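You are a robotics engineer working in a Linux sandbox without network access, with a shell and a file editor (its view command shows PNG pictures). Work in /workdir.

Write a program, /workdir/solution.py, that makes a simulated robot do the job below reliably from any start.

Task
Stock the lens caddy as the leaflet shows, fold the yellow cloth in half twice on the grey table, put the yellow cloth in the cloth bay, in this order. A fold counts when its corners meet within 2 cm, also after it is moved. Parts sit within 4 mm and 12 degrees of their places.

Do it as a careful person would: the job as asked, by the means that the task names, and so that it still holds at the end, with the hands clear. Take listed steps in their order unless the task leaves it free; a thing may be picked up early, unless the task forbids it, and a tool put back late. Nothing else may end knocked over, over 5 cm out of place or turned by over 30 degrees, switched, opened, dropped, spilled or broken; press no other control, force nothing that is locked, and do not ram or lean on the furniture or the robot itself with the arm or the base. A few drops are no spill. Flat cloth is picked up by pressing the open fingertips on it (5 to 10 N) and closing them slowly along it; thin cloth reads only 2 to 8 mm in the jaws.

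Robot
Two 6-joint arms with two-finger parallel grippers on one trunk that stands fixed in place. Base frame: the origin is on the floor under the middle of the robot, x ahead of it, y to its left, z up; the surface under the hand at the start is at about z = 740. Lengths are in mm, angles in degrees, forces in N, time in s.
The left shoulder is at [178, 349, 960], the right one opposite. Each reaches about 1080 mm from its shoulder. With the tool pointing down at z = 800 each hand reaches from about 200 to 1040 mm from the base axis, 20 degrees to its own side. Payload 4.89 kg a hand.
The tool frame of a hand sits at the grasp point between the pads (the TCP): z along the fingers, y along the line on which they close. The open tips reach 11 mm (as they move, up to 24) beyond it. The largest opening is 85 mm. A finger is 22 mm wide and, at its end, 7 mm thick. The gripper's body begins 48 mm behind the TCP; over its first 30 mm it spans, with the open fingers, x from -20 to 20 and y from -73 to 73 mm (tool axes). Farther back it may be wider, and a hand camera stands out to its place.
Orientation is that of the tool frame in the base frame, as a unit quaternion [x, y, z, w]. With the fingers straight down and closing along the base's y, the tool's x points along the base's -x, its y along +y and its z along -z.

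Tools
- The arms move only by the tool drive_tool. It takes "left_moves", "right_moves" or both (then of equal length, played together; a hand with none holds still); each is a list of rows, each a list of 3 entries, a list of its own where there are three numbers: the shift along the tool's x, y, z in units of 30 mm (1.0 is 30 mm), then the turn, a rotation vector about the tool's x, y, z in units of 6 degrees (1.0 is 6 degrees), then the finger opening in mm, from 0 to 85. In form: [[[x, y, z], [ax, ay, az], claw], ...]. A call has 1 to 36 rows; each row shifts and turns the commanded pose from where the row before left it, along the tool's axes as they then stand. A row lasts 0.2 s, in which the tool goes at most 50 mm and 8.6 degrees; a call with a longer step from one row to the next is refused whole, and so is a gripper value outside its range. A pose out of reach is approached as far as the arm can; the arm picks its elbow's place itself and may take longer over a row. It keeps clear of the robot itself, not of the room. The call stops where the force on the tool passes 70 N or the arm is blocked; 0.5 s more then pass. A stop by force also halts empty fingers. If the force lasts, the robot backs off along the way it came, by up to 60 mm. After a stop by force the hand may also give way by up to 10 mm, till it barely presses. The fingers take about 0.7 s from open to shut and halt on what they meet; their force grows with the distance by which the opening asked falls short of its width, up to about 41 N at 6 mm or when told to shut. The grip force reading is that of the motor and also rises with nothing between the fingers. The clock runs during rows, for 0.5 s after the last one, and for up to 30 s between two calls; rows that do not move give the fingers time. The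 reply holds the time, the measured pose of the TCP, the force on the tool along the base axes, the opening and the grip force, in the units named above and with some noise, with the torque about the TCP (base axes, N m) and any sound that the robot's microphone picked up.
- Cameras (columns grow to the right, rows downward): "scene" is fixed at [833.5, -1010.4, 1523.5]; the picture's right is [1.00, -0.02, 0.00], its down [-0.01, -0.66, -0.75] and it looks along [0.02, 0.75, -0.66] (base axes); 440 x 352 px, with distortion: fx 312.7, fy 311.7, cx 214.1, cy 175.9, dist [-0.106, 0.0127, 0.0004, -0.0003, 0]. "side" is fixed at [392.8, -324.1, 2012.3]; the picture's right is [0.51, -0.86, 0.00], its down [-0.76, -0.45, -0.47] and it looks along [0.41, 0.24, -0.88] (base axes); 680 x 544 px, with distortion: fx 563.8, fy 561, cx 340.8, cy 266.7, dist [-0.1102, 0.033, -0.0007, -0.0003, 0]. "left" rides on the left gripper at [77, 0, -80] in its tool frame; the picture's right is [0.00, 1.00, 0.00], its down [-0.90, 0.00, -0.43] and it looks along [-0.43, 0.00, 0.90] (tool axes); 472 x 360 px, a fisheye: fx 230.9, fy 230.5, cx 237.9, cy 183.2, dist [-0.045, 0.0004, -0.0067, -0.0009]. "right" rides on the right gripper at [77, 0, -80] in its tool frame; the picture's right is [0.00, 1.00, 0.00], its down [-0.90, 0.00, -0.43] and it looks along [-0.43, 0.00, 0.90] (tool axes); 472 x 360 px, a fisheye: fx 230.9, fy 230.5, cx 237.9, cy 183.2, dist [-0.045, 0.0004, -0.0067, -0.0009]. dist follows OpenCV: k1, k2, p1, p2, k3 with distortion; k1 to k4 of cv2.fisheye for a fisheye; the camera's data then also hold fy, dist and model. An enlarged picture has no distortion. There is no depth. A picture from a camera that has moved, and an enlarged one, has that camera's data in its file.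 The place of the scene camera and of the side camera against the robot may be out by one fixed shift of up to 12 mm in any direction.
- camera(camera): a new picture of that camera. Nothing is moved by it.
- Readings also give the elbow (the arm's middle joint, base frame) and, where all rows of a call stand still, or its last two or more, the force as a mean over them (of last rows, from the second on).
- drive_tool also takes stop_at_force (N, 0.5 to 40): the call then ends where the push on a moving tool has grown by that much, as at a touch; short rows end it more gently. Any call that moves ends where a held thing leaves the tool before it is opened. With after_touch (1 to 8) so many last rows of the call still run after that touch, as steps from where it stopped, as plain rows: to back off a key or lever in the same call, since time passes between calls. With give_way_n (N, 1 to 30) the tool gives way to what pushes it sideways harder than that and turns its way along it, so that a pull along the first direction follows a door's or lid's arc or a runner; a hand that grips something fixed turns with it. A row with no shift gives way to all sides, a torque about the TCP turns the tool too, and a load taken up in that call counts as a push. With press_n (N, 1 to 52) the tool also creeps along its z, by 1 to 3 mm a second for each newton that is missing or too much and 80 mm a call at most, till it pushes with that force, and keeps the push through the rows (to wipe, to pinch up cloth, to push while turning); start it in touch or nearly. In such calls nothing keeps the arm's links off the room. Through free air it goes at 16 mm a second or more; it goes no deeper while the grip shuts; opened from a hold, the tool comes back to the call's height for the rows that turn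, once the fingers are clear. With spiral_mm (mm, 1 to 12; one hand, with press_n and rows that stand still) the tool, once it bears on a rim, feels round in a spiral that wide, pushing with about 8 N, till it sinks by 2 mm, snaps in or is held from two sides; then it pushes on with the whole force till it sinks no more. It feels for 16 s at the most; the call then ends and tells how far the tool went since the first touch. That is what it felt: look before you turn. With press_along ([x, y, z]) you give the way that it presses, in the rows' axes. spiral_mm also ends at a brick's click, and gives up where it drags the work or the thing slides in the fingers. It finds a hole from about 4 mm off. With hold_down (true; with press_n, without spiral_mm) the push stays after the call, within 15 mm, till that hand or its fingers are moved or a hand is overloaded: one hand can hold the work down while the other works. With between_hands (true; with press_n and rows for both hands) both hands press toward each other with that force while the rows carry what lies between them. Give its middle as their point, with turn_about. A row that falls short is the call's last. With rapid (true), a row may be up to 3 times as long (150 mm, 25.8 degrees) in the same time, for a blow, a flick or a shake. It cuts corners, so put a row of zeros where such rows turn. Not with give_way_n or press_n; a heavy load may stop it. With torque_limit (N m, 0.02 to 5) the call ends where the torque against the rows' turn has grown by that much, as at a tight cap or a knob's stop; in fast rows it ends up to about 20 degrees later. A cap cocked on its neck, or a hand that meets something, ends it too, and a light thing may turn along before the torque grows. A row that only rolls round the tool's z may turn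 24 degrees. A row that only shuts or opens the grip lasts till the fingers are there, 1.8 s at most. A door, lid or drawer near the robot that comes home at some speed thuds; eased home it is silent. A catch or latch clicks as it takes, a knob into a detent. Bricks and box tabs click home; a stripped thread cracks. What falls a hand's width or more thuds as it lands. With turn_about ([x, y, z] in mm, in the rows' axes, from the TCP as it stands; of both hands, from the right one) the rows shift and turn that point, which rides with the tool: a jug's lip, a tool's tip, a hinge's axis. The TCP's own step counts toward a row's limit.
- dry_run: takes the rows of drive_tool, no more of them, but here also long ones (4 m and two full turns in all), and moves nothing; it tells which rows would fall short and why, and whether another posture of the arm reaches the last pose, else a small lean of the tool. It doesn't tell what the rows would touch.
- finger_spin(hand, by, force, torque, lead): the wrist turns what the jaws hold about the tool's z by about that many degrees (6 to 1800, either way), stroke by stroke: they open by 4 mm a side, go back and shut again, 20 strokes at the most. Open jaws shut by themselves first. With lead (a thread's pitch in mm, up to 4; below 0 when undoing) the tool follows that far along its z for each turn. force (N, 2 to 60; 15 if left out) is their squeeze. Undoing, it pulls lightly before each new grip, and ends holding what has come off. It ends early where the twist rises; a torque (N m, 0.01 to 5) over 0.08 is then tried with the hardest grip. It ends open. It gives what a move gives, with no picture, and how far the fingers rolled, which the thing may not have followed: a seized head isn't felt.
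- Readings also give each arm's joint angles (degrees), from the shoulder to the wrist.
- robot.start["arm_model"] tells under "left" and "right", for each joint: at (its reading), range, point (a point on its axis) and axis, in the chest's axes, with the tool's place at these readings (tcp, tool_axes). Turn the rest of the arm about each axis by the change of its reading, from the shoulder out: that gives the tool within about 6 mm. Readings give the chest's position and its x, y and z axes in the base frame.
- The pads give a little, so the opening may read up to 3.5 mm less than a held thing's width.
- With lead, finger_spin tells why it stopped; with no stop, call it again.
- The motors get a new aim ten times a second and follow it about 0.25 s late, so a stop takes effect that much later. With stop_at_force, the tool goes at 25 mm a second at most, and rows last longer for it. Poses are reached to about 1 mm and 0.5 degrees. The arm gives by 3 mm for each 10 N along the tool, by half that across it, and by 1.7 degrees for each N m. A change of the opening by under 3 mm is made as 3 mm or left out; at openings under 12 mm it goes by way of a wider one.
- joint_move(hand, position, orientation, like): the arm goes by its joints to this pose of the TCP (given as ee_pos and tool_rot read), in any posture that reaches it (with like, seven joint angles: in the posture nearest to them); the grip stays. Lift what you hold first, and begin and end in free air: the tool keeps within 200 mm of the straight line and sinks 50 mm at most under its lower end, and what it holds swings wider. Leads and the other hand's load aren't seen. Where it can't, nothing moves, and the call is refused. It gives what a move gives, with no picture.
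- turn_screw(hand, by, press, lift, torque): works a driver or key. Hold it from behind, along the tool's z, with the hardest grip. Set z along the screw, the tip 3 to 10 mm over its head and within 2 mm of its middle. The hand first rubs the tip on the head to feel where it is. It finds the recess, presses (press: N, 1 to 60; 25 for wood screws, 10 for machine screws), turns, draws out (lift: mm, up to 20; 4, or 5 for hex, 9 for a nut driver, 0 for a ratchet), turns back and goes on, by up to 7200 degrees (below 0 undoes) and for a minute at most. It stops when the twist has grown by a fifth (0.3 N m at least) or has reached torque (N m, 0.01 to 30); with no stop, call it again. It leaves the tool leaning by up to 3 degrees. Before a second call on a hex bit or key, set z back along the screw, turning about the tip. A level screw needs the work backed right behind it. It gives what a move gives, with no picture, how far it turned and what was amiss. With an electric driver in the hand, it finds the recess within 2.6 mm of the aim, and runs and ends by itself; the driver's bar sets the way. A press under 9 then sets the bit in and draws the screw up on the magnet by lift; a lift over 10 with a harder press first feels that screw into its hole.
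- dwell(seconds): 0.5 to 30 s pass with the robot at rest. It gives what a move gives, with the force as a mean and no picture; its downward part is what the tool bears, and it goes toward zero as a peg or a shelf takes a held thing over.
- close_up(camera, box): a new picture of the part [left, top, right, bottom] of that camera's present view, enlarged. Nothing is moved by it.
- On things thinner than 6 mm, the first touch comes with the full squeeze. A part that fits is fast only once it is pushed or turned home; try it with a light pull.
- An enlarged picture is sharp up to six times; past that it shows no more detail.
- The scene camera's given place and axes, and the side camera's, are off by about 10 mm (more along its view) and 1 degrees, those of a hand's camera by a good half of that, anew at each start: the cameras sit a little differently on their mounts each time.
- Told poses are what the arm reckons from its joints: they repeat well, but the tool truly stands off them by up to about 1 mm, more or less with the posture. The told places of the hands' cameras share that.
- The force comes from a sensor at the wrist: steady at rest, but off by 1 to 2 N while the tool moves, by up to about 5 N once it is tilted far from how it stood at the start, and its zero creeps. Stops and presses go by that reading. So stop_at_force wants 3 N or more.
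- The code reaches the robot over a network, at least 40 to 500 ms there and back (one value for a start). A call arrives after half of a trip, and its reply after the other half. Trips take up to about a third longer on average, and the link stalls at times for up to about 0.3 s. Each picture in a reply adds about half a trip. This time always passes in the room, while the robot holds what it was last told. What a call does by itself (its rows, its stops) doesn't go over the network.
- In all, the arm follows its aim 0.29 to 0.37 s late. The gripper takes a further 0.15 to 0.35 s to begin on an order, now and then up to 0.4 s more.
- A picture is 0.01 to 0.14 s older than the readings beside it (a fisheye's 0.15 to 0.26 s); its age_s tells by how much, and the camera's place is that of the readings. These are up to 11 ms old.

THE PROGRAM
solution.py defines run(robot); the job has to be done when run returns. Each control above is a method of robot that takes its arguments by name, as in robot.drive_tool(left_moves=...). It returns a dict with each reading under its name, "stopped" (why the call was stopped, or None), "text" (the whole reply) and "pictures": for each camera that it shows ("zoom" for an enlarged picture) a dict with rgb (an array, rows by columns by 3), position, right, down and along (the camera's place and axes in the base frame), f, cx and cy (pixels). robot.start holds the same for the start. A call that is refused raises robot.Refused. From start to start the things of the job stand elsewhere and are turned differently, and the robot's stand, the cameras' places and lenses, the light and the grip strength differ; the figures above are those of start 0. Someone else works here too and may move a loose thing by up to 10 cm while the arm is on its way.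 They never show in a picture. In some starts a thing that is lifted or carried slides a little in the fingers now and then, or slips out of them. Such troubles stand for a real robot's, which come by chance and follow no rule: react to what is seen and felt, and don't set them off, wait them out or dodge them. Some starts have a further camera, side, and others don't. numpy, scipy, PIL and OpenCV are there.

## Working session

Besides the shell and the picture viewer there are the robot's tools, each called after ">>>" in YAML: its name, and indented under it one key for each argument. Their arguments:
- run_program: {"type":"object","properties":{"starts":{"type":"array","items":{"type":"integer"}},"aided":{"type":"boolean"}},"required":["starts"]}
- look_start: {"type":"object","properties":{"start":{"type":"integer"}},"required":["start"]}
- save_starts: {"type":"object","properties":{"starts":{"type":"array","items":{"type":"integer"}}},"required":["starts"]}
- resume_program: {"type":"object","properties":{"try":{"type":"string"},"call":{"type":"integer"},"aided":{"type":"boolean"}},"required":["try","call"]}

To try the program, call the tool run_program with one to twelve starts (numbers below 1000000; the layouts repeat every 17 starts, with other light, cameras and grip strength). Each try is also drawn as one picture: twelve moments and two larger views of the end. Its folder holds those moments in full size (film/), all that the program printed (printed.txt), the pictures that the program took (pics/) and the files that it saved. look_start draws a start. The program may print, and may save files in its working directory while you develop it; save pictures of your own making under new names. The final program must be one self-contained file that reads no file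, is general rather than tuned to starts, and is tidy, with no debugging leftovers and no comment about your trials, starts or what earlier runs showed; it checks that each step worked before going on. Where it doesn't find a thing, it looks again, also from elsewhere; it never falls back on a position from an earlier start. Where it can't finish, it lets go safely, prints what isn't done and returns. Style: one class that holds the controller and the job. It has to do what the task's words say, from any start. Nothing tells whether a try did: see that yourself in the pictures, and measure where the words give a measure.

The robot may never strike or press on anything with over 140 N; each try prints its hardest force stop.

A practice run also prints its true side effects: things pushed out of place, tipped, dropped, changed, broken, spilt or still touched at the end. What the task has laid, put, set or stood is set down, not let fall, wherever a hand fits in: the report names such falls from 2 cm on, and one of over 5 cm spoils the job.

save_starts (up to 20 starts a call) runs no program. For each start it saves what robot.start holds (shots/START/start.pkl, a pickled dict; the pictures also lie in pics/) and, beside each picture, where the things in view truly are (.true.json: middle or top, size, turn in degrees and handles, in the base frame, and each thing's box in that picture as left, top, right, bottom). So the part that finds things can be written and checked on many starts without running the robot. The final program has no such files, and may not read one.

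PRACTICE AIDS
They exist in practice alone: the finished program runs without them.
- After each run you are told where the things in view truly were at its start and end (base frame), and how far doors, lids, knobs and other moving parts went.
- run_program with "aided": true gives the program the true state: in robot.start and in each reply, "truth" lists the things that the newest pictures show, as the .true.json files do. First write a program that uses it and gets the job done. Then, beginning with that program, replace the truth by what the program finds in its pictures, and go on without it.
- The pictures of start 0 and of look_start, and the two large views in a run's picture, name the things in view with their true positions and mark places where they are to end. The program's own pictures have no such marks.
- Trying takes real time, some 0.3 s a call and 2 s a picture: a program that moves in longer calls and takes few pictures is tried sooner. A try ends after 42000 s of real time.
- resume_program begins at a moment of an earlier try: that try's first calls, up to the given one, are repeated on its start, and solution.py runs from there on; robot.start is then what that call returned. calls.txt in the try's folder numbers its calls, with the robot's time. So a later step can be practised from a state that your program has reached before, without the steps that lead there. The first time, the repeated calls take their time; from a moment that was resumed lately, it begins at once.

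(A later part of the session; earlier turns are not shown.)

```bash
cd /workdir && cat src/50_stock.py src/55_arms.py
```

```text
    # ------------------------------------------------------- stocking the caddy

    def obstacles(self, name):
        """Points on the caddy and on every part but this one."""
        top = self.plane(-CADDY_HALF, CADDY_HALF + 1, 7.0, CADDY_TOP).reshape(-1, 3)
        wall = (CADDY_HALF - np.abs(top[:, :2])).min(1) < 5
        foam = top[top[:, 1] < BAY_MIDDLE[1] - BAY_HALF[1]] - (CADDY_TOP - FOAM_TOP) * UP
        parts = [self.surface(other, body) for other, body in self.parts.items() if other != name]
        return np.vstack([self.in_caddy(top[wall]), self.in_caddy(foam), self.heap, *parts])

    def grasp(self, name, foot, yaw, pitch):
        """The pose that has an upright part at this place between the pads."""
        height, width = PARTS[name]["hold"]
        pose = np.array([0, 0, 0, yaw, pitch, 0], float)
        lean = np.radians(abs(pitch))
        pinch = foot + (height + 10 * np.cos(lean) + 11 * np.sin(lean)) * UP
        pose[:3] = pinch - self.attitude(pose).apply((self.tip_length(width) - 10) * UP)
        return pose

    def room(self, pose, opening, points):
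        """The room round the working hand on its way down to a pose, up to 12 mm; below zero it can't go there."""
        way = [self.raised(pose, by) for by in (0, 15, 35, 60, 125)]
        if self.corners(pose, opening)[:, 2].min() < TABLE_Z + 1:
            return -1.0
        if not all(self.fits(WORKER, passed, 0, opening) for passed in way):
            return -1.0
        return min(12.0, *(self.gap(passed, opening, points) for passed in way[:4]))

    def roomiest(self, name, pose_at, opening):
        """Of the poses that a function gives for each yaw, the one with the most room, and that room."""
        place = pose_at(0)[:3]
        points = self.obstacles(name)
        points = points[np.linalg.norm(points[:, :2] - place[:2], axis=1) < 260]
        poses = {turn: pose_at(self.bearing(WORKER, place) + turn) for turn in range(-140, 141, 10)}
        rooms = {turn: self.room(pose, opening, points) - abs(turn) / 100 for turn, pose in poses.items()}
        turn = max(rooms, key=rooms.get)
        return rooms[turn], poses[turn]

    def plan(self, name):
        """The pose and opening with which to pick a part so that it can also be set into its hole."""
        width, plans = PARTS[name]["hold"][1], []
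        for pitch in (0, 10, -10, 20, -20, 30, 40):
            put = self.roomiest(name, lambda yaw: self.grasp(name, self.hole(name), yaw, pitch), width + RELEASE)[0]
            for spare in (18, 9):
                room, pose = self.roomiest(name, lambda yaw: self.grasp(name, self.parts[name][0], yaw, pitch), width + spare)
                if room > -0.9:
                    plans.append((min(room, put + 2, spare / 2) - abs(pitch) / 10, pose, width + spare))
            if plans and max(plan[0] for plan in plans) > 5:
                break
        self.note("plan", name, *max(plans, key=lambda plan: plan[0], default=[None]))
        return max(plans, key=lambda plan: plan[0])[1:] if plans else None

    def unmoved(self, picture):
        """Whether the loose parts in this picture still are where they were seen."""
        for name, body in self.parts.items():
            clear = self.without(picture, set(self.parts) - {name})
            if name not in self.stocked and self.shows(clear, self.surface(name, body)):
                if self.search(picture, self.part_shape(name), body, 8, 2.0)[1] < 0.2:
                    self.note("moved", name, picture=picture, shape=self.part_shape(name), body=body)
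                    return False
        return True

    def pick(self, name):
        """Takes an upright part up; tells whether it is in the hand."""
        found = self.inspect(name, self.parts[name], 14)
        if found is None or not self.unmoved(self.look(WORKER)):
            return False
        self.parts[name] = found
        plan = self.plan(name)
        if plan is None:
            return False
        pose, self.opening[WORKER] = plan
        height = PARTS[name]["hold"][0]
        if self.travel(WORKER, self.raised(pose, CARRY - height), pose[2] + CARRY, rest=2):
            return False
        for rise in (self.height(name) + 8 - height, 0):
            found = self.fit_part(name, self.look(WORKER, self.around(name, self.parts[name], 8)), self.parts[name], 8)
            if found is not None:
                self.parts[name] = found
                pose = self.grasp(name, found[0], *pose[3:5])
            if found is None or self.lower(self.raised(pose, rise)) > 2:
                self.go(WORKER, self.raised(pose, CARRY))
                return False
        return self.take(name)

    def lower(self, pose, step=5.0):
        """Brings the working hand over a pose and down to it till it touches; returns the height left."""
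        over = np.r_[pose[:2], self.pose(WORKER)[2], pose[3:]]
        self.go(WORKER, over, pose, step=step, rest=2, stop_at_force=6)
        return self.pose(WORKER)[2] - pose[2]

    def take(self, name):
        """Shuts the fingers on a part and lifts it; tells whether it came along."""
        self.jaws({WORKER: PARTS[name]["hold"][1] - SQUEEZE}, 5)
        self.note("grip", name, self.width(WORKER), self.now[WORKER + "_grip_force"], self.now[WORKER + "_force"])
        here, (foot, rotation) = self.pose(WORKER), self.parts[name]
        back = self.attitude(here).inv()
        axis = self.unit(back.apply(rotation.apply(UP)) * [1, 0, 1])
        swing = Rotation.from_euler("y", np.arctan2(axis[0], axis[2]))
        self.held, self.in_hand = name, (back.apply(foot - here[:3]) * [1, 0, 1], swing)
        if self.holds():
            self.go(WORKER, self.raised(here, 10), step=5.0)
        if self.holds():
            self.go(WORKER, self.raised(here, TABLE_Z + CARRY - min(foot[2], here[2])), step=25.0, rest=2)
        return self.holds()

    def holds(self):
        """Whether the jaws still stand on the part. If they don't, the hand is opened and drawn up."""
        if self.held and "left the tool" in (self.now["stopped"] or ""):
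            self.jaws({WORKER: self.opening[WORKER]}, 4)
        if self.held and not self.opening[WORKER] + 1.0 < self.width(WORKER) < PARTS[self.held]["hold"][1] + 7:
            self.note("LOST", self.held, self.width(WORKER), self.pose(WORKER))
            self.let_go()
        return self.held is not None

    def let_go(self):
        """Opens the fingers a little and draws them straight up."""
        self.jaws({WORKER: max(PARTS[self.held]["hold"][1], self.width(WORKER)) + RELEASE}, 4)
        self.held = None
        here = self.pose(WORKER)
        self.go(WORKER, self.raised(here, max(0.0, TABLE_Z + 165 - here[2])), step=25.0, rest=2)

    def carried(self):
        """The held part as it stands in the room now."""
        pose = self.pose(WORKER)
        rotation = self.attitude(pose)
        self.parts[self.held] = pose[:3] + rotation.apply(self.in_hand[0]), rotation * self.in_hand[1]
        return self.parts[self.held]

    def fit_held(self, picture):
        """Sees how far the part has slid in the fingers; tells whether it could be made out."""
        name = self.held
        pose, outline = self.pose(WORKER), self.part_shape(name)
        rotation = self.attitude(pose)
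        pinch, (foot, upright) = pose[:3] + rotation.apply(12 * UP), self.carried()
        squash = max(0.0, 1 - (self.width(WORKER) + 1.2) / PARTS[name]["hold"][1])
        across = upright.inv().apply(rotation.apply([0, 1, 0]))

        def shape(picture, body):
            points, tangents, _ = outline(picture, body)
            points = points - squash * np.outer(points @ across, across)
            telling = np.abs(tangents @ across) > 0.6
            telling |= np.arange(len(points)) % 4 == 0
            return points[telling], tangents[telling], {}

        slides = self.plane((-8, -8), (8.1, 18), 1.0, 0)[..., [0, 2, 1]]
        fits = []
        for tilt in (0, -6, 6, -12, 12, -18, 18):
            swing = Rotation.from_rotvec(rotation.apply([0, tilt, 0]), degrees=True)
            start = pinch + swing.apply(foot - pinch), swing * upright
            scores = self.sweep(picture, shape, start, rotation.apply(slides.reshape(-1, 3)), 1.0)
            scores = scores.reshape(slides.shape[:2])
            peaks = scores == ndimage.maximum_filter(scores, 4)
            for slide in slides[peaks][np.argsort(-scores[peaks])[:1 if tilt else 4]]:
                body = start[0] + rotation.apply(slide), start[1]
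                body, quality = self.align(picture, shape, body, [0.5, 0, 0.5, 0, 1 if tilt else 0, 0], (1.0,), rotation)
                score = self.sweep(picture, shape, body, np.zeros((1, 3)), 0.5)[0] + quality / 3
                fits.append((score - 0.004 * np.linalg.norm(slide) - (0.07 + 0.003 * abs(tilt) if tilt else 0), quality, tilt, body))
        score, quality, tilt, body = max(fits, key=lambda fit: fit[0])
        self.note("held", name, score, quality, rotation.inv().apply(body[0] - foot), tilt, self.width(WORKER), picture=picture, shape=shape, body=body)
        if score < 0.45:
            return False
        self.in_hand = rotation.inv().apply(body[0] - pose[:3]), rotation.inv() * body[1]
        self.carried()
        return True

    def placing(self, foot, yaw, tilt=0.0):
        """The pose at this yaw that has the held part's foot at a place, upright or at a tilt."""
        axis = self.in_hand[1].apply(UP)
        upright = np.degrees(np.arctan2(-axis[0], -axis[2]))
        pose = np.array([0, 0, 0, yaw, upright - np.sign(upright) * tilt, 0])
        pose[:3] = foot - self.attitude(pose).apply(self.in_hand[0])
        return pose

    def insert(self):
        """Sets the held part into its hole; tells whether it went home."""
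        name = self.held
        for _ in range(2):
            room, pose = self.roomiest(name, lambda yaw: self.placing(self.hole(name), yaw), PARTS[name]["hold"][1] + RELEASE)
            pose = self.raised(pose, CARRY)
            if room < -0.9 or self.travel(WORKER, pose, pose[2], step=30.0, rest=2) or not self.holds():
                return False
            picture = self.look(WORKER)
            self.fit_held(picture)
            if self.follow_caddy(picture, 12):
                break
            self.find_things()
        else:
            return False
        for rise in (FOAM_TOP + 8, FOAM_TOP + 2):
            if self.lower(self.placing(self.hole(name) + rise * UP, pose[3])) > 2:
                self.go(WORKER, self.raised(self.pose(WORKER), 6), rest=2)
            if not self.holds():
                return False
            view = [self.around(name, self.carried(), 8), self.around(name, (self.hole(name), self.caddy[1]), 30)]
            picture = self.look(WORKER, np.vstack(view))
            self.fit_held(picture)
            if not self.follow_caddy(picture, 4) and not self.follow_caddy(self.look(WORKER), 8):
                return False
        home = self.placing(self.hole(name), pose[3])
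        self.settle(WORKER, self.raised(home, FOAM_TOP))
        left = self.lower(self.raised(home, -4), 2.0) - 4
        self.note("insert", name, self.pose(WORKER) - home, self.now[WORKER + "_force"])
        if left > 5 and self.holds():
            down = self.attitude(home).inv().apply(-UP).tolist()
            self.drive({WORKER: self.still(WORKER, 4)}, press_n=9, spiral_mm=4, press_along=down)
            self.note("spiral", self.pose(WORKER) - home)
        return self.holds() and self.pose(WORKER)[2] < home[2] + 7

    def seated(self, name, picture):
        """Whether a picture shows a part sitting upright at the bottom of its hole."""
        shape, home = self.part_shape(name), (self.hole(name), Rotation.identity())
        self.parts[name] = home
        nearer = [other for other in self.parts if other != name and self.height(other) > self.height(name) - 25]
        clear = self.without(picture, nearer)
        body, quality = self.align(clear, shape, home, [1, 1, 2, 1, 1, 0])
        score = self.sweep(clear, shape, body, np.zeros((1, 3)), 1.5)[0]
        top = self.height(name) * UP
        miss = body[0] + body[1].apply(top) - home[0] - top
        self.note("seated", name, score, quality, miss, self.tilt(body), picture=picture, shape=shape, body=body)
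        return quality > 0.72 and score > 0.25 and np.hypot(*miss[:2]) < 5.5 and miss[2] < 8 and self.tilt(body) < 8

    def check_seat(self, name):
        """Looks, from one side after another, whether a part sits in its hole, and keeps the count."""
        home = self.hole(name), self.caddy[1]
        self.stocked.discard(name)
        for turn in (0, 90, -90):
            if self.go_see(home[0] + 40 * UP, 240, turn, 15) and self.seated(name, self.look(WORKER, self.around(name, home, 15))):
                self.stocked.add(name)
                return True
        return False

    def set_down(self):
        """Stands the held part on a free place of the table, or lays it there if it can't be turned so far."""
        name, here = self.held, self.pose(WORKER)
        self.go(WORKER, self.raised(here, max(0.0, TRAVEL_Z - here[2])), step=25.0, rest=2)
        if not self.holds():
            return
        self.fit_held(self.look(WORKER))
        tilt, radius = (0, 0) if abs(self.placing(here[:3], 0)[4]) < 72 else (90, PARTS[name]["hole"][2] - 1)
        places = self.plane(self.table[1] - [np.ptp(self.table[:, 0]) - 70, 680], self.table[1] - 70, 20.0, TABLE_Z).reshape(-1, 3)
        free = np.linalg.norm(places[:, None, :2] - self.obstacles(name)[::3, :2], axis=-1).min(1)
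        free *= [self.ground(place) == TABLE_Z for place in places]
        order = np.argsort(np.linalg.norm(places - here[:3], axis=1) / 20 - np.minimum(free, 85))
        options = [self.roomiest(name, lambda yaw: self.placing(place + radius * UP, yaw, tilt), PARTS[name]["hold"][1] + RELEASE)
                   for place in places[order[:24:3]]]
        pose = max(options, key=lambda option: min(option[0], 8))[1]
        self.travel(WORKER, self.raised(pose, CARRY), step=25.0, rest=2)
        if self.holds():
            self.fit_held(self.look(WORKER))
            pose = self.placing(self.carried()[0] * [1, 1, 0] + (TABLE_Z + radius) * UP, pose[3], tilt)
            self.lower(self.raised(pose, 12))
            self.lower(self.raised(pose, -12), 2.0)
        if self.holds():
            self.note("set down", name, self.carried()[0], self.tilt(self.carried()), self.pose(WORKER))
            self.let_go()

    def take_fallen(self, name):
        """Takes a fallen part up in a way that lets the hand turn it upright; tells whether it is held."""
        body, (height, width) = self.parts[name], PARTS[name]["hold"]
        axis, points, plans = body[1].apply(UP), self.obstacles(name), []
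        floor = self.surface(name, body)[:, 2].min() + 2.5
        for yaw in self.wrap(self.heading(axis) + np.arange(0, 360, 30), self.bearing(WORKER, body[0])):
            ahead, aside, up = self.turn(-yaw).apply(axis)
            swing = np.degrees(np.arctan2(ahead, up))
            swing -= 90 * np.sign(swing) * (abs(swing) > 125)
            for pitch, along, spare in product(range(-60, 61, 10), (8, 0, 16), (22, 12)):
                if abs(aside) < 0.1 and -66 < pitch + swing < 52:
                    pose = np.array([0, 0, 0, yaw, pitch, 0], float)
                    pose[:3] = body[0] + (height + along) * axis - self.attitude(pose).apply((self.tip_length(width) - 10) * UP)
                    lift = max(0.0, floor - self.corners(pose, width)[:32, 2].min())
                    room = self.room(self.raised(pose, lift), width + spare, points)
                    ease = min(room, spare / 2) - max(abs(pitch), abs(pitch + swing)) / 10 - abs(along - 8) / 8
                    plans += [(ease, self.raised(pose, lift), width + spare)] if room >= 0 else []
        self.note("fallen plan", name, *max(plans, key=lambda plan: plan[0], default=[None]))
        if not plans:
            return False
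        _, pose, self.opening[WORKER] = max(plans, key=lambda plan: plan[0])
        if self.travel(WORKER, self.raised(pose, CARRY)) or self.lower(pose) > 4:
            self.go(WORKER, self.raised(pose, CARRY))
            return False
        return self.take(name)

    def stock(self, name):
        """Puts one part into its hole; tells whether it sits there."""
        for attempt in range(7):
            if attempt or name not in self.parts:
                self.opening[WORKER] = 85.0
                self.note("again", name, picture=self.look(WORKER))
                self.find_things()
            if name not in self.parts:
                if attempt > 1:
                    return False
            elif np.linalg.norm(self.parts[name][0] - self.hole(name)) < 6 and self.check_seat(name):
                return True
            elif self.tilt(self.parts[name]) > 8:
                self.take_fallen(name)
            elif self.pick(name) and self.insert():
                self.let_go()
                if self.check_seat(name):
                    return True
            if self.holds():
                self.set_down()
        return False

    # -------------------------------------------------------- both arms at once

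    def limbs(self, hand, pose):
        """Balls, as x, y, z and radius, that fill a hand and its arm at a pose."""
        rotation = self.attitude(pose)
        along = rotation.apply(UP)
        wrist = pose[:3] - WRIST_BACK * along
        aside = self.turn(self.bearing(hand, wrist)).apply([0.0, 1.0, 0.0])
        link = wrist - WRIST_AHEAD * self.unit(np.cross(along, aside))
        forearm = link + SIDE[hand] * WRIST_ASIDE * aside
        back = self.shoulder[hand] - forearm
        rise = self.unit(np.cross(aside, back)) * np.sqrt(max(0.0, ARM_SPAN ** 2 - back @ back))
        elbow, inboard = forearm + 0.47 * back + 0.5 * rise, -SIDE[hand] * WRIST_ASIDE * aside
        balls = [np.c_[pose[:3] + rotation.apply(HAND_BALLS[:, :3]), HAND_BALLS[:, 3]]]
        for start, end, radius in ((wrist + 60 * along, wrist - 15 * along, 58), (link, forearm, 58),
                                   (forearm, elbow, 52), (elbow, elbow + inboard, 66),
                                   (elbow + inboard, self.shoulder[hand] + inboard, 60)):
            balls.append(np.c_[np.linspace(start, end, 7), np.full(7, radius)])
        return np.vstack(balls)

    @staticmethod
    def apart(some, others):
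        """The least distance between two sets of balls."""
        distances = np.linalg.norm(some[:, None, :3] - others[:, :3], axis=-1)
        return (distances - some[:, None, 3] - others[:, 3]).min(initial=1000.0)

    def tips_at(self, place, yaw, pitch=0.0, roll=0.0):
        """The pose that has the shut fingers' tips at a place."""
        pose = np.array([0, 0, 0, yaw, pitch, roll], float)
        pose[:3] = place - self.attitude(pose).apply(self.tip_length(0) * UP)
        return pose

    def tips(self, hand):
        pose = self.pose(hand)
        return pose[:3] + self.attitude(pose).apply(self.tip_length(0) * UP)

    def allowed(self, hand, options, rises):
        """Of the options, each a cost and a pose, those that clear the room at these rises; the cheapest first."""
        for cost, pose in sorted(options, key=lambda option: option[0]):
            if all(self.fits(hand, self.raised(pose, rise), 5, PINCH) for rise in rises):
                balls = self.limbs(hand, pose)
                if self.apart(balls, self.clutter) > 2 and (balls[2:, 2] - balls[2:, 3]).min() > TABLE_Z:
                    yield cost, pose, balls

    def easiest(self, options, rises=(0,), gap=ARM_GAP):
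        """The least cost at which each hand takes one of its options clear of the other, and the poses."""
        streams = [self.allowed(hand, options[hand], rises) for hand in options]
        found = [[] for _ in options]
        for count in (1, 8, 60):
            found = [some + list(islice(stream, count)) for some, stream in zip(found, streams)]
            for choice in sorted(product(*found), key=lambda choice: sum(option[0] for option in choice)):
                if len(choice) < 2 or self.apart(choice[0][2], choice[1][2]) > gap:
                    return sum(option[0] for option in choice), {hand: one[1] for hand, one in zip(options, choice)}
        return np.inf, None
```

```bash
cd /workdir && cat src/60_cloth_see.py src/65_cloth_hands.py
```

```text
    # ---------------------------------------------------------- seeing the cloth

    def spot_cloth(self, pictures):
        """Points all over the cloth, roughly; none if the pictures don't show it."""
        grid = self.plane(self.table[0], self.table[1], 8.0, TABLE_Z + 20)
        yellow = self.share(pictures, [self.coloured(picture, "yellow") for picture in pictures], grid)[0]
        return grid[ndimage.binary_opening(yellow > 0.5, iterations=2)]

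    def cloth_mask(self, picture, pixels, least):
        """Which of a grid of pixels show the largest yellow patch; None if it has fewer than so many."""
        yellow = self.sample(self.coloured(picture, "yellow"), pixels) > 0.5
        patches = ndimage.label(ndimage.binary_opening(ndimage.binary_closing(yellow, iterations=2)))[0]
        sizes = np.bincount(patches.ravel(), minlength=2)[1:]
        if sizes.max() < least:
            return None
        mask = ndimage.binary_fill_holes(patches == 1 + sizes.argmax())
        tone = self.sample(picture["tone"], pixels)
        tint = 1 - tone[..., 2] / np.maximum(tone[..., 0], 0.05)
        mask = (ndimage.binary_erosion(mask, iterations=3)
                | ndimage.binary_dilation(mask, iterations=2) & (tint > 0.62 * np.median(tint[mask])))
        return ndimage.gaussian_filter(mask.astype(float), 1.0) > 0.5

    def trace(self, picture, low, high):
        """The cloth as a picture shows it from above, mapped at 1 mm to the pixel between two places; or None.

        depth is the distance from its outline, positive inside, and rough how much it is creased.
        """
        grid = self.plane(low, high, 1.0, self.ground((low + high) / 2) + 2)
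        pixels = self.project(picture, grid)
        tone = self.sample(picture["tone"], pixels)
        mask = self.cloth_mask(picture, pixels, 0.07 * CLOTH ** 2)
        if mask is None:
            return None
        outline = max(cv2.findContours(mask.astype(np.uint8), cv2.RETR_EXTERNAL, cv2.CHAIN_APPROX_NONE)[0], key=len)
        outline = ndimage.gaussian_filter1d(outline[:, 0, ::-1].astype(float), 1.5, axis=0, mode="wrap")
        run = np.cumsum(np.linalg.norm(outline - np.roll(outline, 1, 0), axis=1))
        outline = np.stack([np.interp(np.arange(0, run[-1], 1.0), run, axis, period=run[-1]) for axis in outline.T], -1)
        depth = ndimage.distance_transform_edt(mask) - ndimage.distance_transform_edt(~mask)
        shade = np.log(tone[..., :2].mean(-1) + 0.05)
        rough = ndimage.gaussian_gradient_magnitude(shade, 2.0) * (depth > 5)
        shown = ndimage.binary_erosion(self.sample(picture["open"], pixels) > 0.99)
        return dict(grid=grid, origin=grid[0, 0, :2], depth=depth, rough=rough, outline=outline + grid[0, 0, :2],
                    middle=grid[mask].mean(0), area=mask.sum() / CLOTH ** 2, whole=shown[depth > -4].all())

    def relief(self, pictures, grid):
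        """How high the cloth stands over a grid: the level at which its weave matches in pictures taken side by side."""
        levels = np.arange(-7.5, 50, 1.5)
        layers = [np.dstack([np.log(picture["rgb"][..., :2].mean(-1) + 8), picture["open"] * self.coloured(picture, "yellow")])
                  for picture in pictures]
        costs = []
        for level in levels:
            weaves, missed = [], 0.0
            for picture, layer in zip(pictures, layers):
                shade, yellow = cv2.split(self.sample(layer, self.project(picture, grid + level * UP)))
                weave = ndimage.gaussian_filter(shade, 1.0) - ndimage.gaussian_filter(shade, (1.0, 3.5))
                weaves.append(weave / np.sqrt(cv2.GaussianBlur(weave ** 2, (0, 0), 3.0) + 1e-6))
                missed += (1 - yellow) / len(pictures)
            costs.append(cv2.GaussianBlur(np.var(weaves, 0) + 0.6 * missed, (0, 0), 4.0))
        best = np.clip(np.argmin(costs, 0), 1, len(levels) - 2)
        below, at, above = np.take_along_axis(np.array(costs), np.array([best - 1, best, best + 1]), 0)
        height = levels[best] + 1.5 * np.clip((below - above) / np.maximum(2 * (below + above - 2 * at), 1e-6), -1, 1)
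        glare = self.sample(pictures[0]["rgb"][..., 0], self.project(pictures[0], grid)) > 250
        return np.where((at < 0.62 * np.median(costs, 0)) & (ndimage.uniform_filter(1.0 * glare, 15) < 0.4), height, 0.0)

    def mapped(self, cloth, key, points):
        """The values of one of the cloth's maps at these points."""
        return self.sample(cloth[key], (np.asarray(points)[..., :2] - cloth["origin"])[..., ::-1], -300.0)

    def bends(self, cloth, arm):
        """The angle at each point of the outline between the points that far along it on both sides."""
        outline = cloth["outline"]
        ahead, behind = (self.unit(np.roll(outline, shift, 0) - outline) for shift in (-arm, arm))
        angles = np.degrees(np.arccos(np.clip(np.sum(ahead * behind, -1), -1, 1)))
        return np.where(self.mapped(cloth, "depth", outline + 11 * self.unit(ahead + behind)) > 0, angles, 180)

    def vertices(self, cloth):
        """The outline's corners, each with its place, its angle and the ends of its two straight sides.

        clean tells how flat and square it is, and trust how likely it is a corner of the cloth itself:
        those are sharp, where a fold is round, and often have a whole side of the cloth beside them.
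        """
        outline, angles = cloth["outline"], self.bends(cloth, 22)
        tips = np.clip(ndimage.minimum_filter1d(self.bends(cloth, 6), 17, mode="wrap"), 100, 150)
        found = []
        for index in np.flatnonzero((angles == ndimage.minimum_filter1d(angles, 41, mode="wrap")) & (angles < 145)):
            place, ways, ends = outline[index], [], []
            for way in (1, -1):
                side = np.roll(outline, -index, 0)[::way][4:int(1.1 * CLOTH)]
                ways.append(self.unit(side[30:50].mean(0) - side[:12].mean(0)))
                lengths = [length for length in range(10, len(side), 3)
                           if self.bow(side[:length]) < 2.5 + 0.035 * length]
                ends.append(side[max(lengths, default=10)])
            angle = np.degrees(np.arccos(ways[0] @ ways[1]))
            patch = self.plane((6, 6), (56, 56), 2.0, 0)[..., :2].reshape(-1, 2)
            rough = np.percentile(self.mapped(cloth, "rough", place + patch[patch.sum(1) < 70] @ ways), 95)
            runs = np.linalg.norm(ends - place, axis=1)
            clean = np.exp(-((angle - 90) / 24) ** 2 - (rough / 0.022) ** 2) * min(1.0, runs.min() / 60)
            whole = np.exp(-((runs - 0.97 * CLOTH) / 20) ** 2).max()
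            odds = np.exp((116 - tips[index]) / 10 + 1.7 * whole + 1.9 * clean + 0.09 * max(0, 75 - angle))
            found.append(dict(place=place, angle=angle, ends=ends, clean=clean, trust=odds / (1 + odds)))
        return found

    def bow(self, line):
        """How far a line of points strays from the chord between its ends."""
        along = self.unit(line[-1] - line[0])
        return np.abs((line - line[0]) @ [-along[1], along[0]]).max()

    def see_cloth(self, near):
        """Looks down on the cloth near a place till it is wholly in view; returns its map, or None."""
        hands = HANDS if self.ground(near) > TABLE_Z else HANDS[::-1]
        for hand, distance in ((hands[0], 370), (hands[0], 370), (hands[0], 450), (hands[1], 450)):
            middle = np.r_[near[:2], self.ground(near) + 2]
            poses = [self.viewpoint(hand, middle + [0, aside, 0], distance, 0) for aside in (0, 60, -60)]
            if any(pose is None for pose in poses):
                continue
            self.park(OTHER[hand])
            self.opening[hand] = 85.0
            self.travel(hand, poses[0], rest=2)
            cloth = self.trace(self.look(hand), middle - 280, middle + 280)
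            if cloth is not None and cloth["whole"]:
                low, high = cloth["outline"].min(0) - 20, cloth["outline"].max(0) + 20
                bounds = np.c_[cloth["outline"], np.full(len(cloth["outline"]), middle[2])][::10, None] + 25 * AROUND
                pictures = [self.look(hand, bounds)]
                for pose in poses[1:]:
                    self.go(hand, pose, rest=3)
                    pictures.append(self.look(hand, bounds))
                cloth = self.trace(pictures[0], low, high)
                self.keep("cloth", dict(p=pictures, t=self.truth("yellow cloth"), low=low, high=high))
            if cloth is not None and cloth["whole"]:
                return dict(cloth, height=self.relief(pictures, cloth["grid"]))
            near = near if cloth is None else cloth["middle"]
        return None

    def leeway(self, points):
        """How far these points lie inside the free part of the table."""
        return self.sample(self.free, (points[..., :2] - self.table[0] + 200)[..., ::-1] / 4, -200.0)

    def find_cloth(self, near):
        """The cloth's map, from near a place or else from wherever on the table it lies."""
        for hand in (*HANDS[::-1], None):
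            cloth = None if near is None else self.see_cloth(near)
            if cloth is not None:
                self.cl("STATE")
                return cloth
            points = self.spot_cloth(self.overview(hand)) if hand else []
            near = np.median(points, 0) if len(points) else None
        raise self.Unfinished("the cloth was not found")

    def map_room(self):
        """Maps the free part of the table and fills what stands on it with balls."""
        grid = self.plane(self.table[0] - 200, self.table[1] + 200, 4.0, TABLE_Z)
        local = self.caddy[1].inv().apply(grid.reshape(-1, 3) - self.caddy[0]).reshape(grid.shape)
        outside = (np.abs(local[..., :2]) - CADDY_HALF).max(-1)
        free = ((grid[..., :2] > self.table[0]) & (grid[..., :2] < self.table[1])).all(-1) & (outside > 0)
        walls = (np.abs(outside + 2) < 2) | (outside < 0) & (np.abs(local[..., 1] - BAY_MIDDLE[1] + BAY_HALF[1] + 2) < 2)
        balls = [np.insert(grid[walls][::3] + (CADDY_TOP - 5) * UP, 3, 5.0, axis=1)]
        for name, (foot, rotation) in self.parts.items():
            radius = PARTS[name]["hole"][2]
            axis = np.linspace(radius, self.height(name) - radius / 2, 5)[:, None] * rotation.apply(UP)
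            balls.append(np.insert(foot + axis, 3, radius + 2, axis=1))
            free &= np.linalg.norm(grid[..., :2] - foot[:2], axis=-1) > radius + 10
        if self.leaflet is not None:
            behind, aside, _ = np.moveaxis(grid - self.leaflet, -1, 0)
            free &= (behind < -8) | (behind > EASEL_DEPTH) | (np.abs(aside) > EASEL_HALF + 8)
            board = [self.leaflet + [6, y, 4] + share * EASEL_TOP for share in np.linspace(0, 1, 13)
                     for y in np.linspace(8 - EASEL_HALF, EASEL_HALF - 8, 15)]
            balls.append(np.insert(board, 3, 22.0, axis=1))
        self.free = 4 * (ndimage.distance_transform_edt(free) - ndimage.distance_transform_edt(~free))
        self.clutter = np.vstack(balls)

    # -------------------------------------------------------- handling the cloth

    def pinch_options(self, place, yaw, opening, cost=0.0):
        """Costs and poses at which the open fingertips stand on both sides of a place, at any pitch."""
        options, place = [], np.r_[place[:2], self.ground(place)]
        for pitch in range(-40, 41, 8):
            pose = np.array([0, 0, 0, yaw, pitch, 0], float)
            touch = [np.clip(pitch / 2, -7, 7), 0, self.tip_length(opening) + 1.5]
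            pose[:3] = place - self.attitude(pose).apply(touch)
            options.append((cost + abs(pitch) / 6 + pitch ** 2 / 150, pose))
        return options

    def ridge_options(self, hand, place, inward, opening):
        """Pinches that raise a ridge along a way into the cloth, with the camera outside it if that can be."""
        yaws = self.wrap(self.heading(inward) + np.array([0, 180]), self.bearing(hand, place))
        return [option for yaw, cost in zip(yaws, (0, 12)) for option in self.pinch_options(place, yaw, opening, cost)]

    def corner_options(self, hand, cloth, place, inward):
        """Pinches, at every yaw, as near to a place on the outline as can be; best with their ridge along a way inward.

        Both fingertips have to stand on the cloth unless it is bunched up between them.
        """
        spots = self.plane(place - 70, place + 70, 2.0, 0).reshape(-1, 3)
        spots = spots[(self.mapped(cloth, "depth", spots) > 7) & (spots[:, 0] > self.table[0][0] + 22)]
        bunched = self.mapped(cloth, "height", spots) > 9
        costs = np.linalg.norm(spots[:, :2] - place, axis=1) / 2
        costs += 0.7 * np.maximum(0, 14 - self.mapped(cloth, "depth", spots))
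        costs += sum(25 * (np.linalg.norm(spots[:, :2] - miss[:2], axis=1) < 26) for miss in self.missed)
        options = []
        for askew in range(-180, 180, 15) if len(spots) else ():
            yaw = self.wrap(self.heading(inward) + askew, self.bearing(hand, place))
            pads = self.turn(yaw).apply([[0, PINCH / 2 + 3, 0], [0, -PINCH / 2 - 3, 0]])
            short = np.maximum(0, 7 - self.mapped(cloth, "depth", spots[:, None] + pads).min(1))
            total = costs + np.where(short < 3.5, 0.7 * short, np.where(bunched, 6.0, 100.0))
            cost = total.min() + 9 * np.sin(np.radians(askew)) ** 2 + abs(askew) / 30
            options += self.pinch_options(spots[total.argmin()], yaw, PINCH, cost) if total.min() < 100 else []
        return options

    def unshifted(self, hand, cloth):
        """Whether a hand's camera shows the cloth where it was mapped."""
        picture = self.look(hand)
        grid = self.plane(self.tips(hand) - 90, self.tips(hand) + 90, 3.0, TABLE_Z + 3)
        yellow, shown = self.share([picture], [self.coloured(picture, "yellow")], grid)
        depth = self.mapped(cloth, "depth", grid)
        blur = np.percentile(cloth["height"][cloth["depth"] > 5], 95)
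        inside, outside = (shown > 0) & (depth > 8 + blur / 2), (shown > 0) & (depth < -12 - 1.5 * blur)
        wrong = np.sum(inside & (yellow < 0.5)) + np.sum(outside & (yellow > 0.5))
        self.note("unshifted", hand, wrong, inside.sum(), picture=picture if wrong > 20 else None)
        return wrong < 40 + 0.12 * inside.sum()

    def outside(self, hand, pose, middle, rise):
        """The pose raised, and drawn away from the middle between the hands as far as there is room."""
        away = np.r_[(pose[:2] - middle[:2]) / max(50.0, np.linalg.norm(pose[:2] - middle[:2])), 0, 0, 0, 0]
        options = [(-by, self.raised(pose, rise) + by * away) for by in (40, 20)]
        return next(self.allowed(hand, options, (0,)), (0, self.raised(pose, rise)))[1]

    def pinch(self, cloth, poses, heading, opening, anchor=None):
        """Pinches the cloth up with one hand or both, to draw it off along a heading; tells whether they hold it.

        While the jaws shut, the fingertips on the side of the anchor, a place, stand still.
        """
        across = self.turn(heading).apply([0, 1, 0])
        middle = np.mean([pose[:3] for pose in poses.values()], 0)
        self.opening.update({hand: opening for hand in poses})
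        if not (self.assemble({hand: self.outside(hand, pose, middle, HOVER) for hand, pose in poses.items()})
                and self.sweep_to({hand: [self.raised(pose, 45)] for hand, pose in poses.items()}, step=25.0, rest=2)
                and all(self.unshifted(hand, cloth) for hand in poses)):
            return False
        self.move({hand: [self.raised(pose, 20)] for hand, pose in poses.items()}, step=15.0)
        self.move({hand: [self.raised(pose, 2)] for hand, pose in poses.items()}, step=5.0, stop_at_force=5)
        self.facing = heading
        for hand, pose in poses.items():
            inward = 0 * UP if anchor is None else self.unit(np.r_[anchor[:2] - self.tips(hand)[:2], 0])
            self.pinched[hand] = dict(side=np.sign((pose[:3] - middle) @ across), twist=pose[3] - heading, pitch=pose[4],
                                      slide=self.turn(-pose[3]).apply(inward) * [0, 1, 0])
        self.gather(np.r_[opening, opening, np.arange(opening - 5, 0, -5), 0, 0, 0], 7)
        self.note("pinched", *[x for hand in poses for x in (hand, self.pose(hand), self.pose(hand)[:3] - poses[hand][:3], self.width(hand))])
        self.move({hand: [self.raised(self.pose(hand), 15)] for hand in poses}, step=8.0)
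        self.missed += [pose[:3] for hand, pose in poses.items() if not self.grips(hand)]
        return self.holds_cloth()

    def gather(self, openings, press):
        """Takes the jaws through these openings with their tips pressed on the cloth, each hand along its slide."""
        rows = {}
        for hand, grip in self.pinched.items():
            pose = self.pose(hand)
            way = self.attitude(pose).inv().apply(self.turn(pose[3]).apply(grip["slide"]))
            changes = np.diff(openings, prepend=self.opening[hand])
            rows[hand] = [[(-way * change / 60).tolist(), [0, 0, 0], float(opening)]
                          for opening, change in zip(openings, changes)]
            self.opening[hand] = float(openings[-1])
        self.drive(rows, press_n=press)

    def grips(self, hand):
        return self.width(hand) > 0.6

    def holds_cloth(self):
        return all(self.grips(hand) for hand in self.pinched)

    def sweep_to(self, ways, **options):
        """Moves the hands together; tells whether they got there."""
        stopped = self.move(ways, **options)
        short = max(np.linalg.norm(self.pose(hand)[:3] - way[-1][:3]) for hand, way in ways.items())
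        if short > 10: self.note("SHORT", short, *[x for hand, way in ways.items() for x in (self.pose(hand), way[-1])], self.now["text"][:200])
        return not stopped and short < 10

    def hold(self):
        """The middle between the pinching fingertips, and their span."""
        tips = np.array([self.tips(hand) for hand in self.pinched])
        return tips.mean(0), np.linalg.norm(tips[0] - tips[-1])

    def stance(self, middle, heading, span, grips=None):
        """The cost and the poses, leaning as little as they may, of holding the cloth in this way."""
        options = {}
        for hand, grip in (grips or self.pinched).items():
            place = middle + self.turn(heading).apply([0, grip["side"] * span / 2, 0])
            wanted = heading + grip["twist"]
            yaw = np.clip(wanted, *(self.bearing(hand, place) + np.array([-145, 145])))
            sideways = 1.5 if place[2] > TABLE_Z + 35 else 6.0
            options[hand] = [(np.hypot(pitch - grip["pitch"], sideways * roll) / 3 + abs(wanted - yaw),
                              self.tips_at(place, yaw, pitch, roll)) for pitch, roll in LEANS if sideways * abs(roll) < 150]
        return self.easiest(options)

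    def bring(self, *stations, **options):
        """Carries the pinched cloth through stations of middle, heading and span; tells whether it got there."""
        middle, span = self.hold()
        last, ways = np.r_[middle, self.facing, span], []
        for station in (np.r_[station] for station in stations):
            count = 1 + int(max(abs(station[3] - last[3]) / 25, np.linalg.norm(station[:3] - last[:3]) / 170))
            ways += [self.stance(at[:3], *at[3:])[1] for at in np.linspace(last, station, count + 1)[1:]]
            last = station
        if None in ways:
            self.note("NO STANCE", stations)
            return False
        self.facing = last[3]
        return self.sweep_to({hand: [way[hand] for way in ways] for hand in self.pinched}, **options) and self.holds_cloth()

    def stretch(self, most):
        """Draws the hands apart till the cloth between them is taut, and eases off a little."""
        middle, span = self.hold()
        poses = self.stance(middle, self.facing, most)[1]
        if poses is not None:
            self.move({hand: [pose] for hand, pose in poses.items()}, step=2.5, stop_at_force=3.5)
        middle, span = self.hold()
        self.note("stretched", span, self.now["left_force"], self.now["right_force"], self.width("left"), self.width("right"))
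        return self.holds_cloth() and self.bring((middle, self.facing, span - 8), step=10.0, rest=2)

    def plan_lay(self, footprint, path, ends, headings, aim):
        """The stations along which the hanging cloth is laid on a free part of the table, or None.

        The footprint and the path, as steps ahead and up, are given from where the hands' middle
        ends, with x along their heading. It ends at one of the ends, best with the cloth near the aim;
        headings rates each heading.
        """
        plans, span = [], self.hold()[1]
        for heading, awkward in headings.items():
            turn = self.turn(heading)
            room = self.leeway(ends[:, None] + turn.apply(footprint)).min(1)
            reach = np.linalg.norm(ends + turn.apply(footprint.mean(0)) - aim, axis=1)
            costs = 2 * np.maximum(0, 25 - room) + reach / 10 + awkward
            plans += [(costs[index], ends[index], heading) for index in np.argsort(costs)[:1 + 10 // len(headings)]]
        best = np.inf, None
        for cost, end, heading in sorted(plans, key=lambda plan: plan[0])[:10]:
            way = self.turn(heading).apply([1, 0, 0])
            stations = [(end + ahead * way + up * UP, heading, span) for ahead, up in path]
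            if cost < best[0]:
                cost += sum(self.stance(*station)[0] for station in (*stations[:2], stations[-1])) / 3
                best = min(best, (cost, stations), key=lambda plan: plan[0])
        self.note("lay plan", best[0], best[1] and best[1][-1])
        return best[1]

    def lay(self, depth, half_width, awkward):
        """Lays the cloth, which hangs this deep, out by drawing it along the table; tells whether that went as planned."""
        footprint = self.footprint((25, half_width), (-235, max(half_width, 85)), (-depth - DRAG, 20))
        path = [(-depth - DRAG, depth + 15), (-DRAG - 20, 35), (0, LOW)]
        ends = self.plane(self.table[0], self.table[1], 12.0, TABLE_Z).reshape(-1, 3)
        headings = {heading: awkward(heading) for heading in self.wrap(np.arange(0, 360, 15), self.facing)}
        stations = self.plan_lay(footprint, path, ends, headings, WORKPLACE)
        return (stations is not None and self.bring(stations[0], step=30.0, rest=6)
                and self.bring(*stations[1:], step=22.0, rest=2))

    def lay_over_edge(self, length, half_width, aim):
        """Lets the cloth hang down before the table and draws it in over the edge, which opens its hems.

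        Tells whether that went as planned.
        """
        reach = length + 25
        footprint = self.footprint((20, half_width), (-length, half_width))
        path = [(-reach - 70, length + 40), (-reach - 55, 40), (-reach, 26), (-45, 22), (0, LOW)]
        ends = self.plane(self.table[0] + [reach, 0], [self.table[0][0] + reach + 1, self.table[1][1]], 20.0, TABLE_Z)[0]
        stations = self.plan_lay(footprint, path, ends, {self.wrap(0.0, self.facing): 0}, aim)
        return (stations is not None and self.bring(stations[0], step=30.0, rest=3)
                and self.bring(*stations[1:], step=22.0, rest=2))

    def unpinch(self, smooth):
        """Sets the pinched cloth down, lowering it first if it still hangs, and lifts the hands off it.

        To smooth it, the fingertips press on it while they part, and come off it gently, as it is stretched then.
        Returns the place near which it lies.
        """
        (middle, span), hands = self.hold(), list(self.pinched)
        if middle[2] > self.ground(middle) + 30:
            places = self.plane(self.table[0], self.table[1], 20.0, TABLE_Z).reshape(-1, 3)
            place = places[np.argmax(np.minimum(self.leeway(places), 150) - np.linalg.norm(places - WORKPLACE, axis=1) / 5)]
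            self.note("LOWERING", middle, place)
            self.bring((np.r_[place[:2], max(middle[2], TRAVEL_Z)], self.facing, span), step=25.0)
            self.bring((place + 18 * UP, self.facing, span), step=25.0)
        middle = self.hold()[0]
        if smooth:
            self.move({hand: [self.raised(self.pose(hand), self.ground(middle) + 4 - self.tips(hand)[2])] for hand in hands},
                      step=5.0, stop_at_force=4)
            self.cl("touch")
            self.gather(np.r_[0, 0, 0, np.linspace(12, PINCH + 15, 9), PINCH + 15, PINCH + 15], 6)
            self.move({hand: [self.raised(self.pose(hand), 4)] for hand in hands}, step=0.6)
        else:
            self.jaws({hand: 30.0 for hand in hands}, 5)
        self.cl("opened")
        self.pinched = {}
        self.move({hand: [self.raised(self.pose(hand), 40)] for hand in hands}, step=10.0)
        self.move({hand: [self.outside(hand, self.pose(hand), middle, HOVER - 40)] for hand in hands}, step=25.0)
        return middle
```

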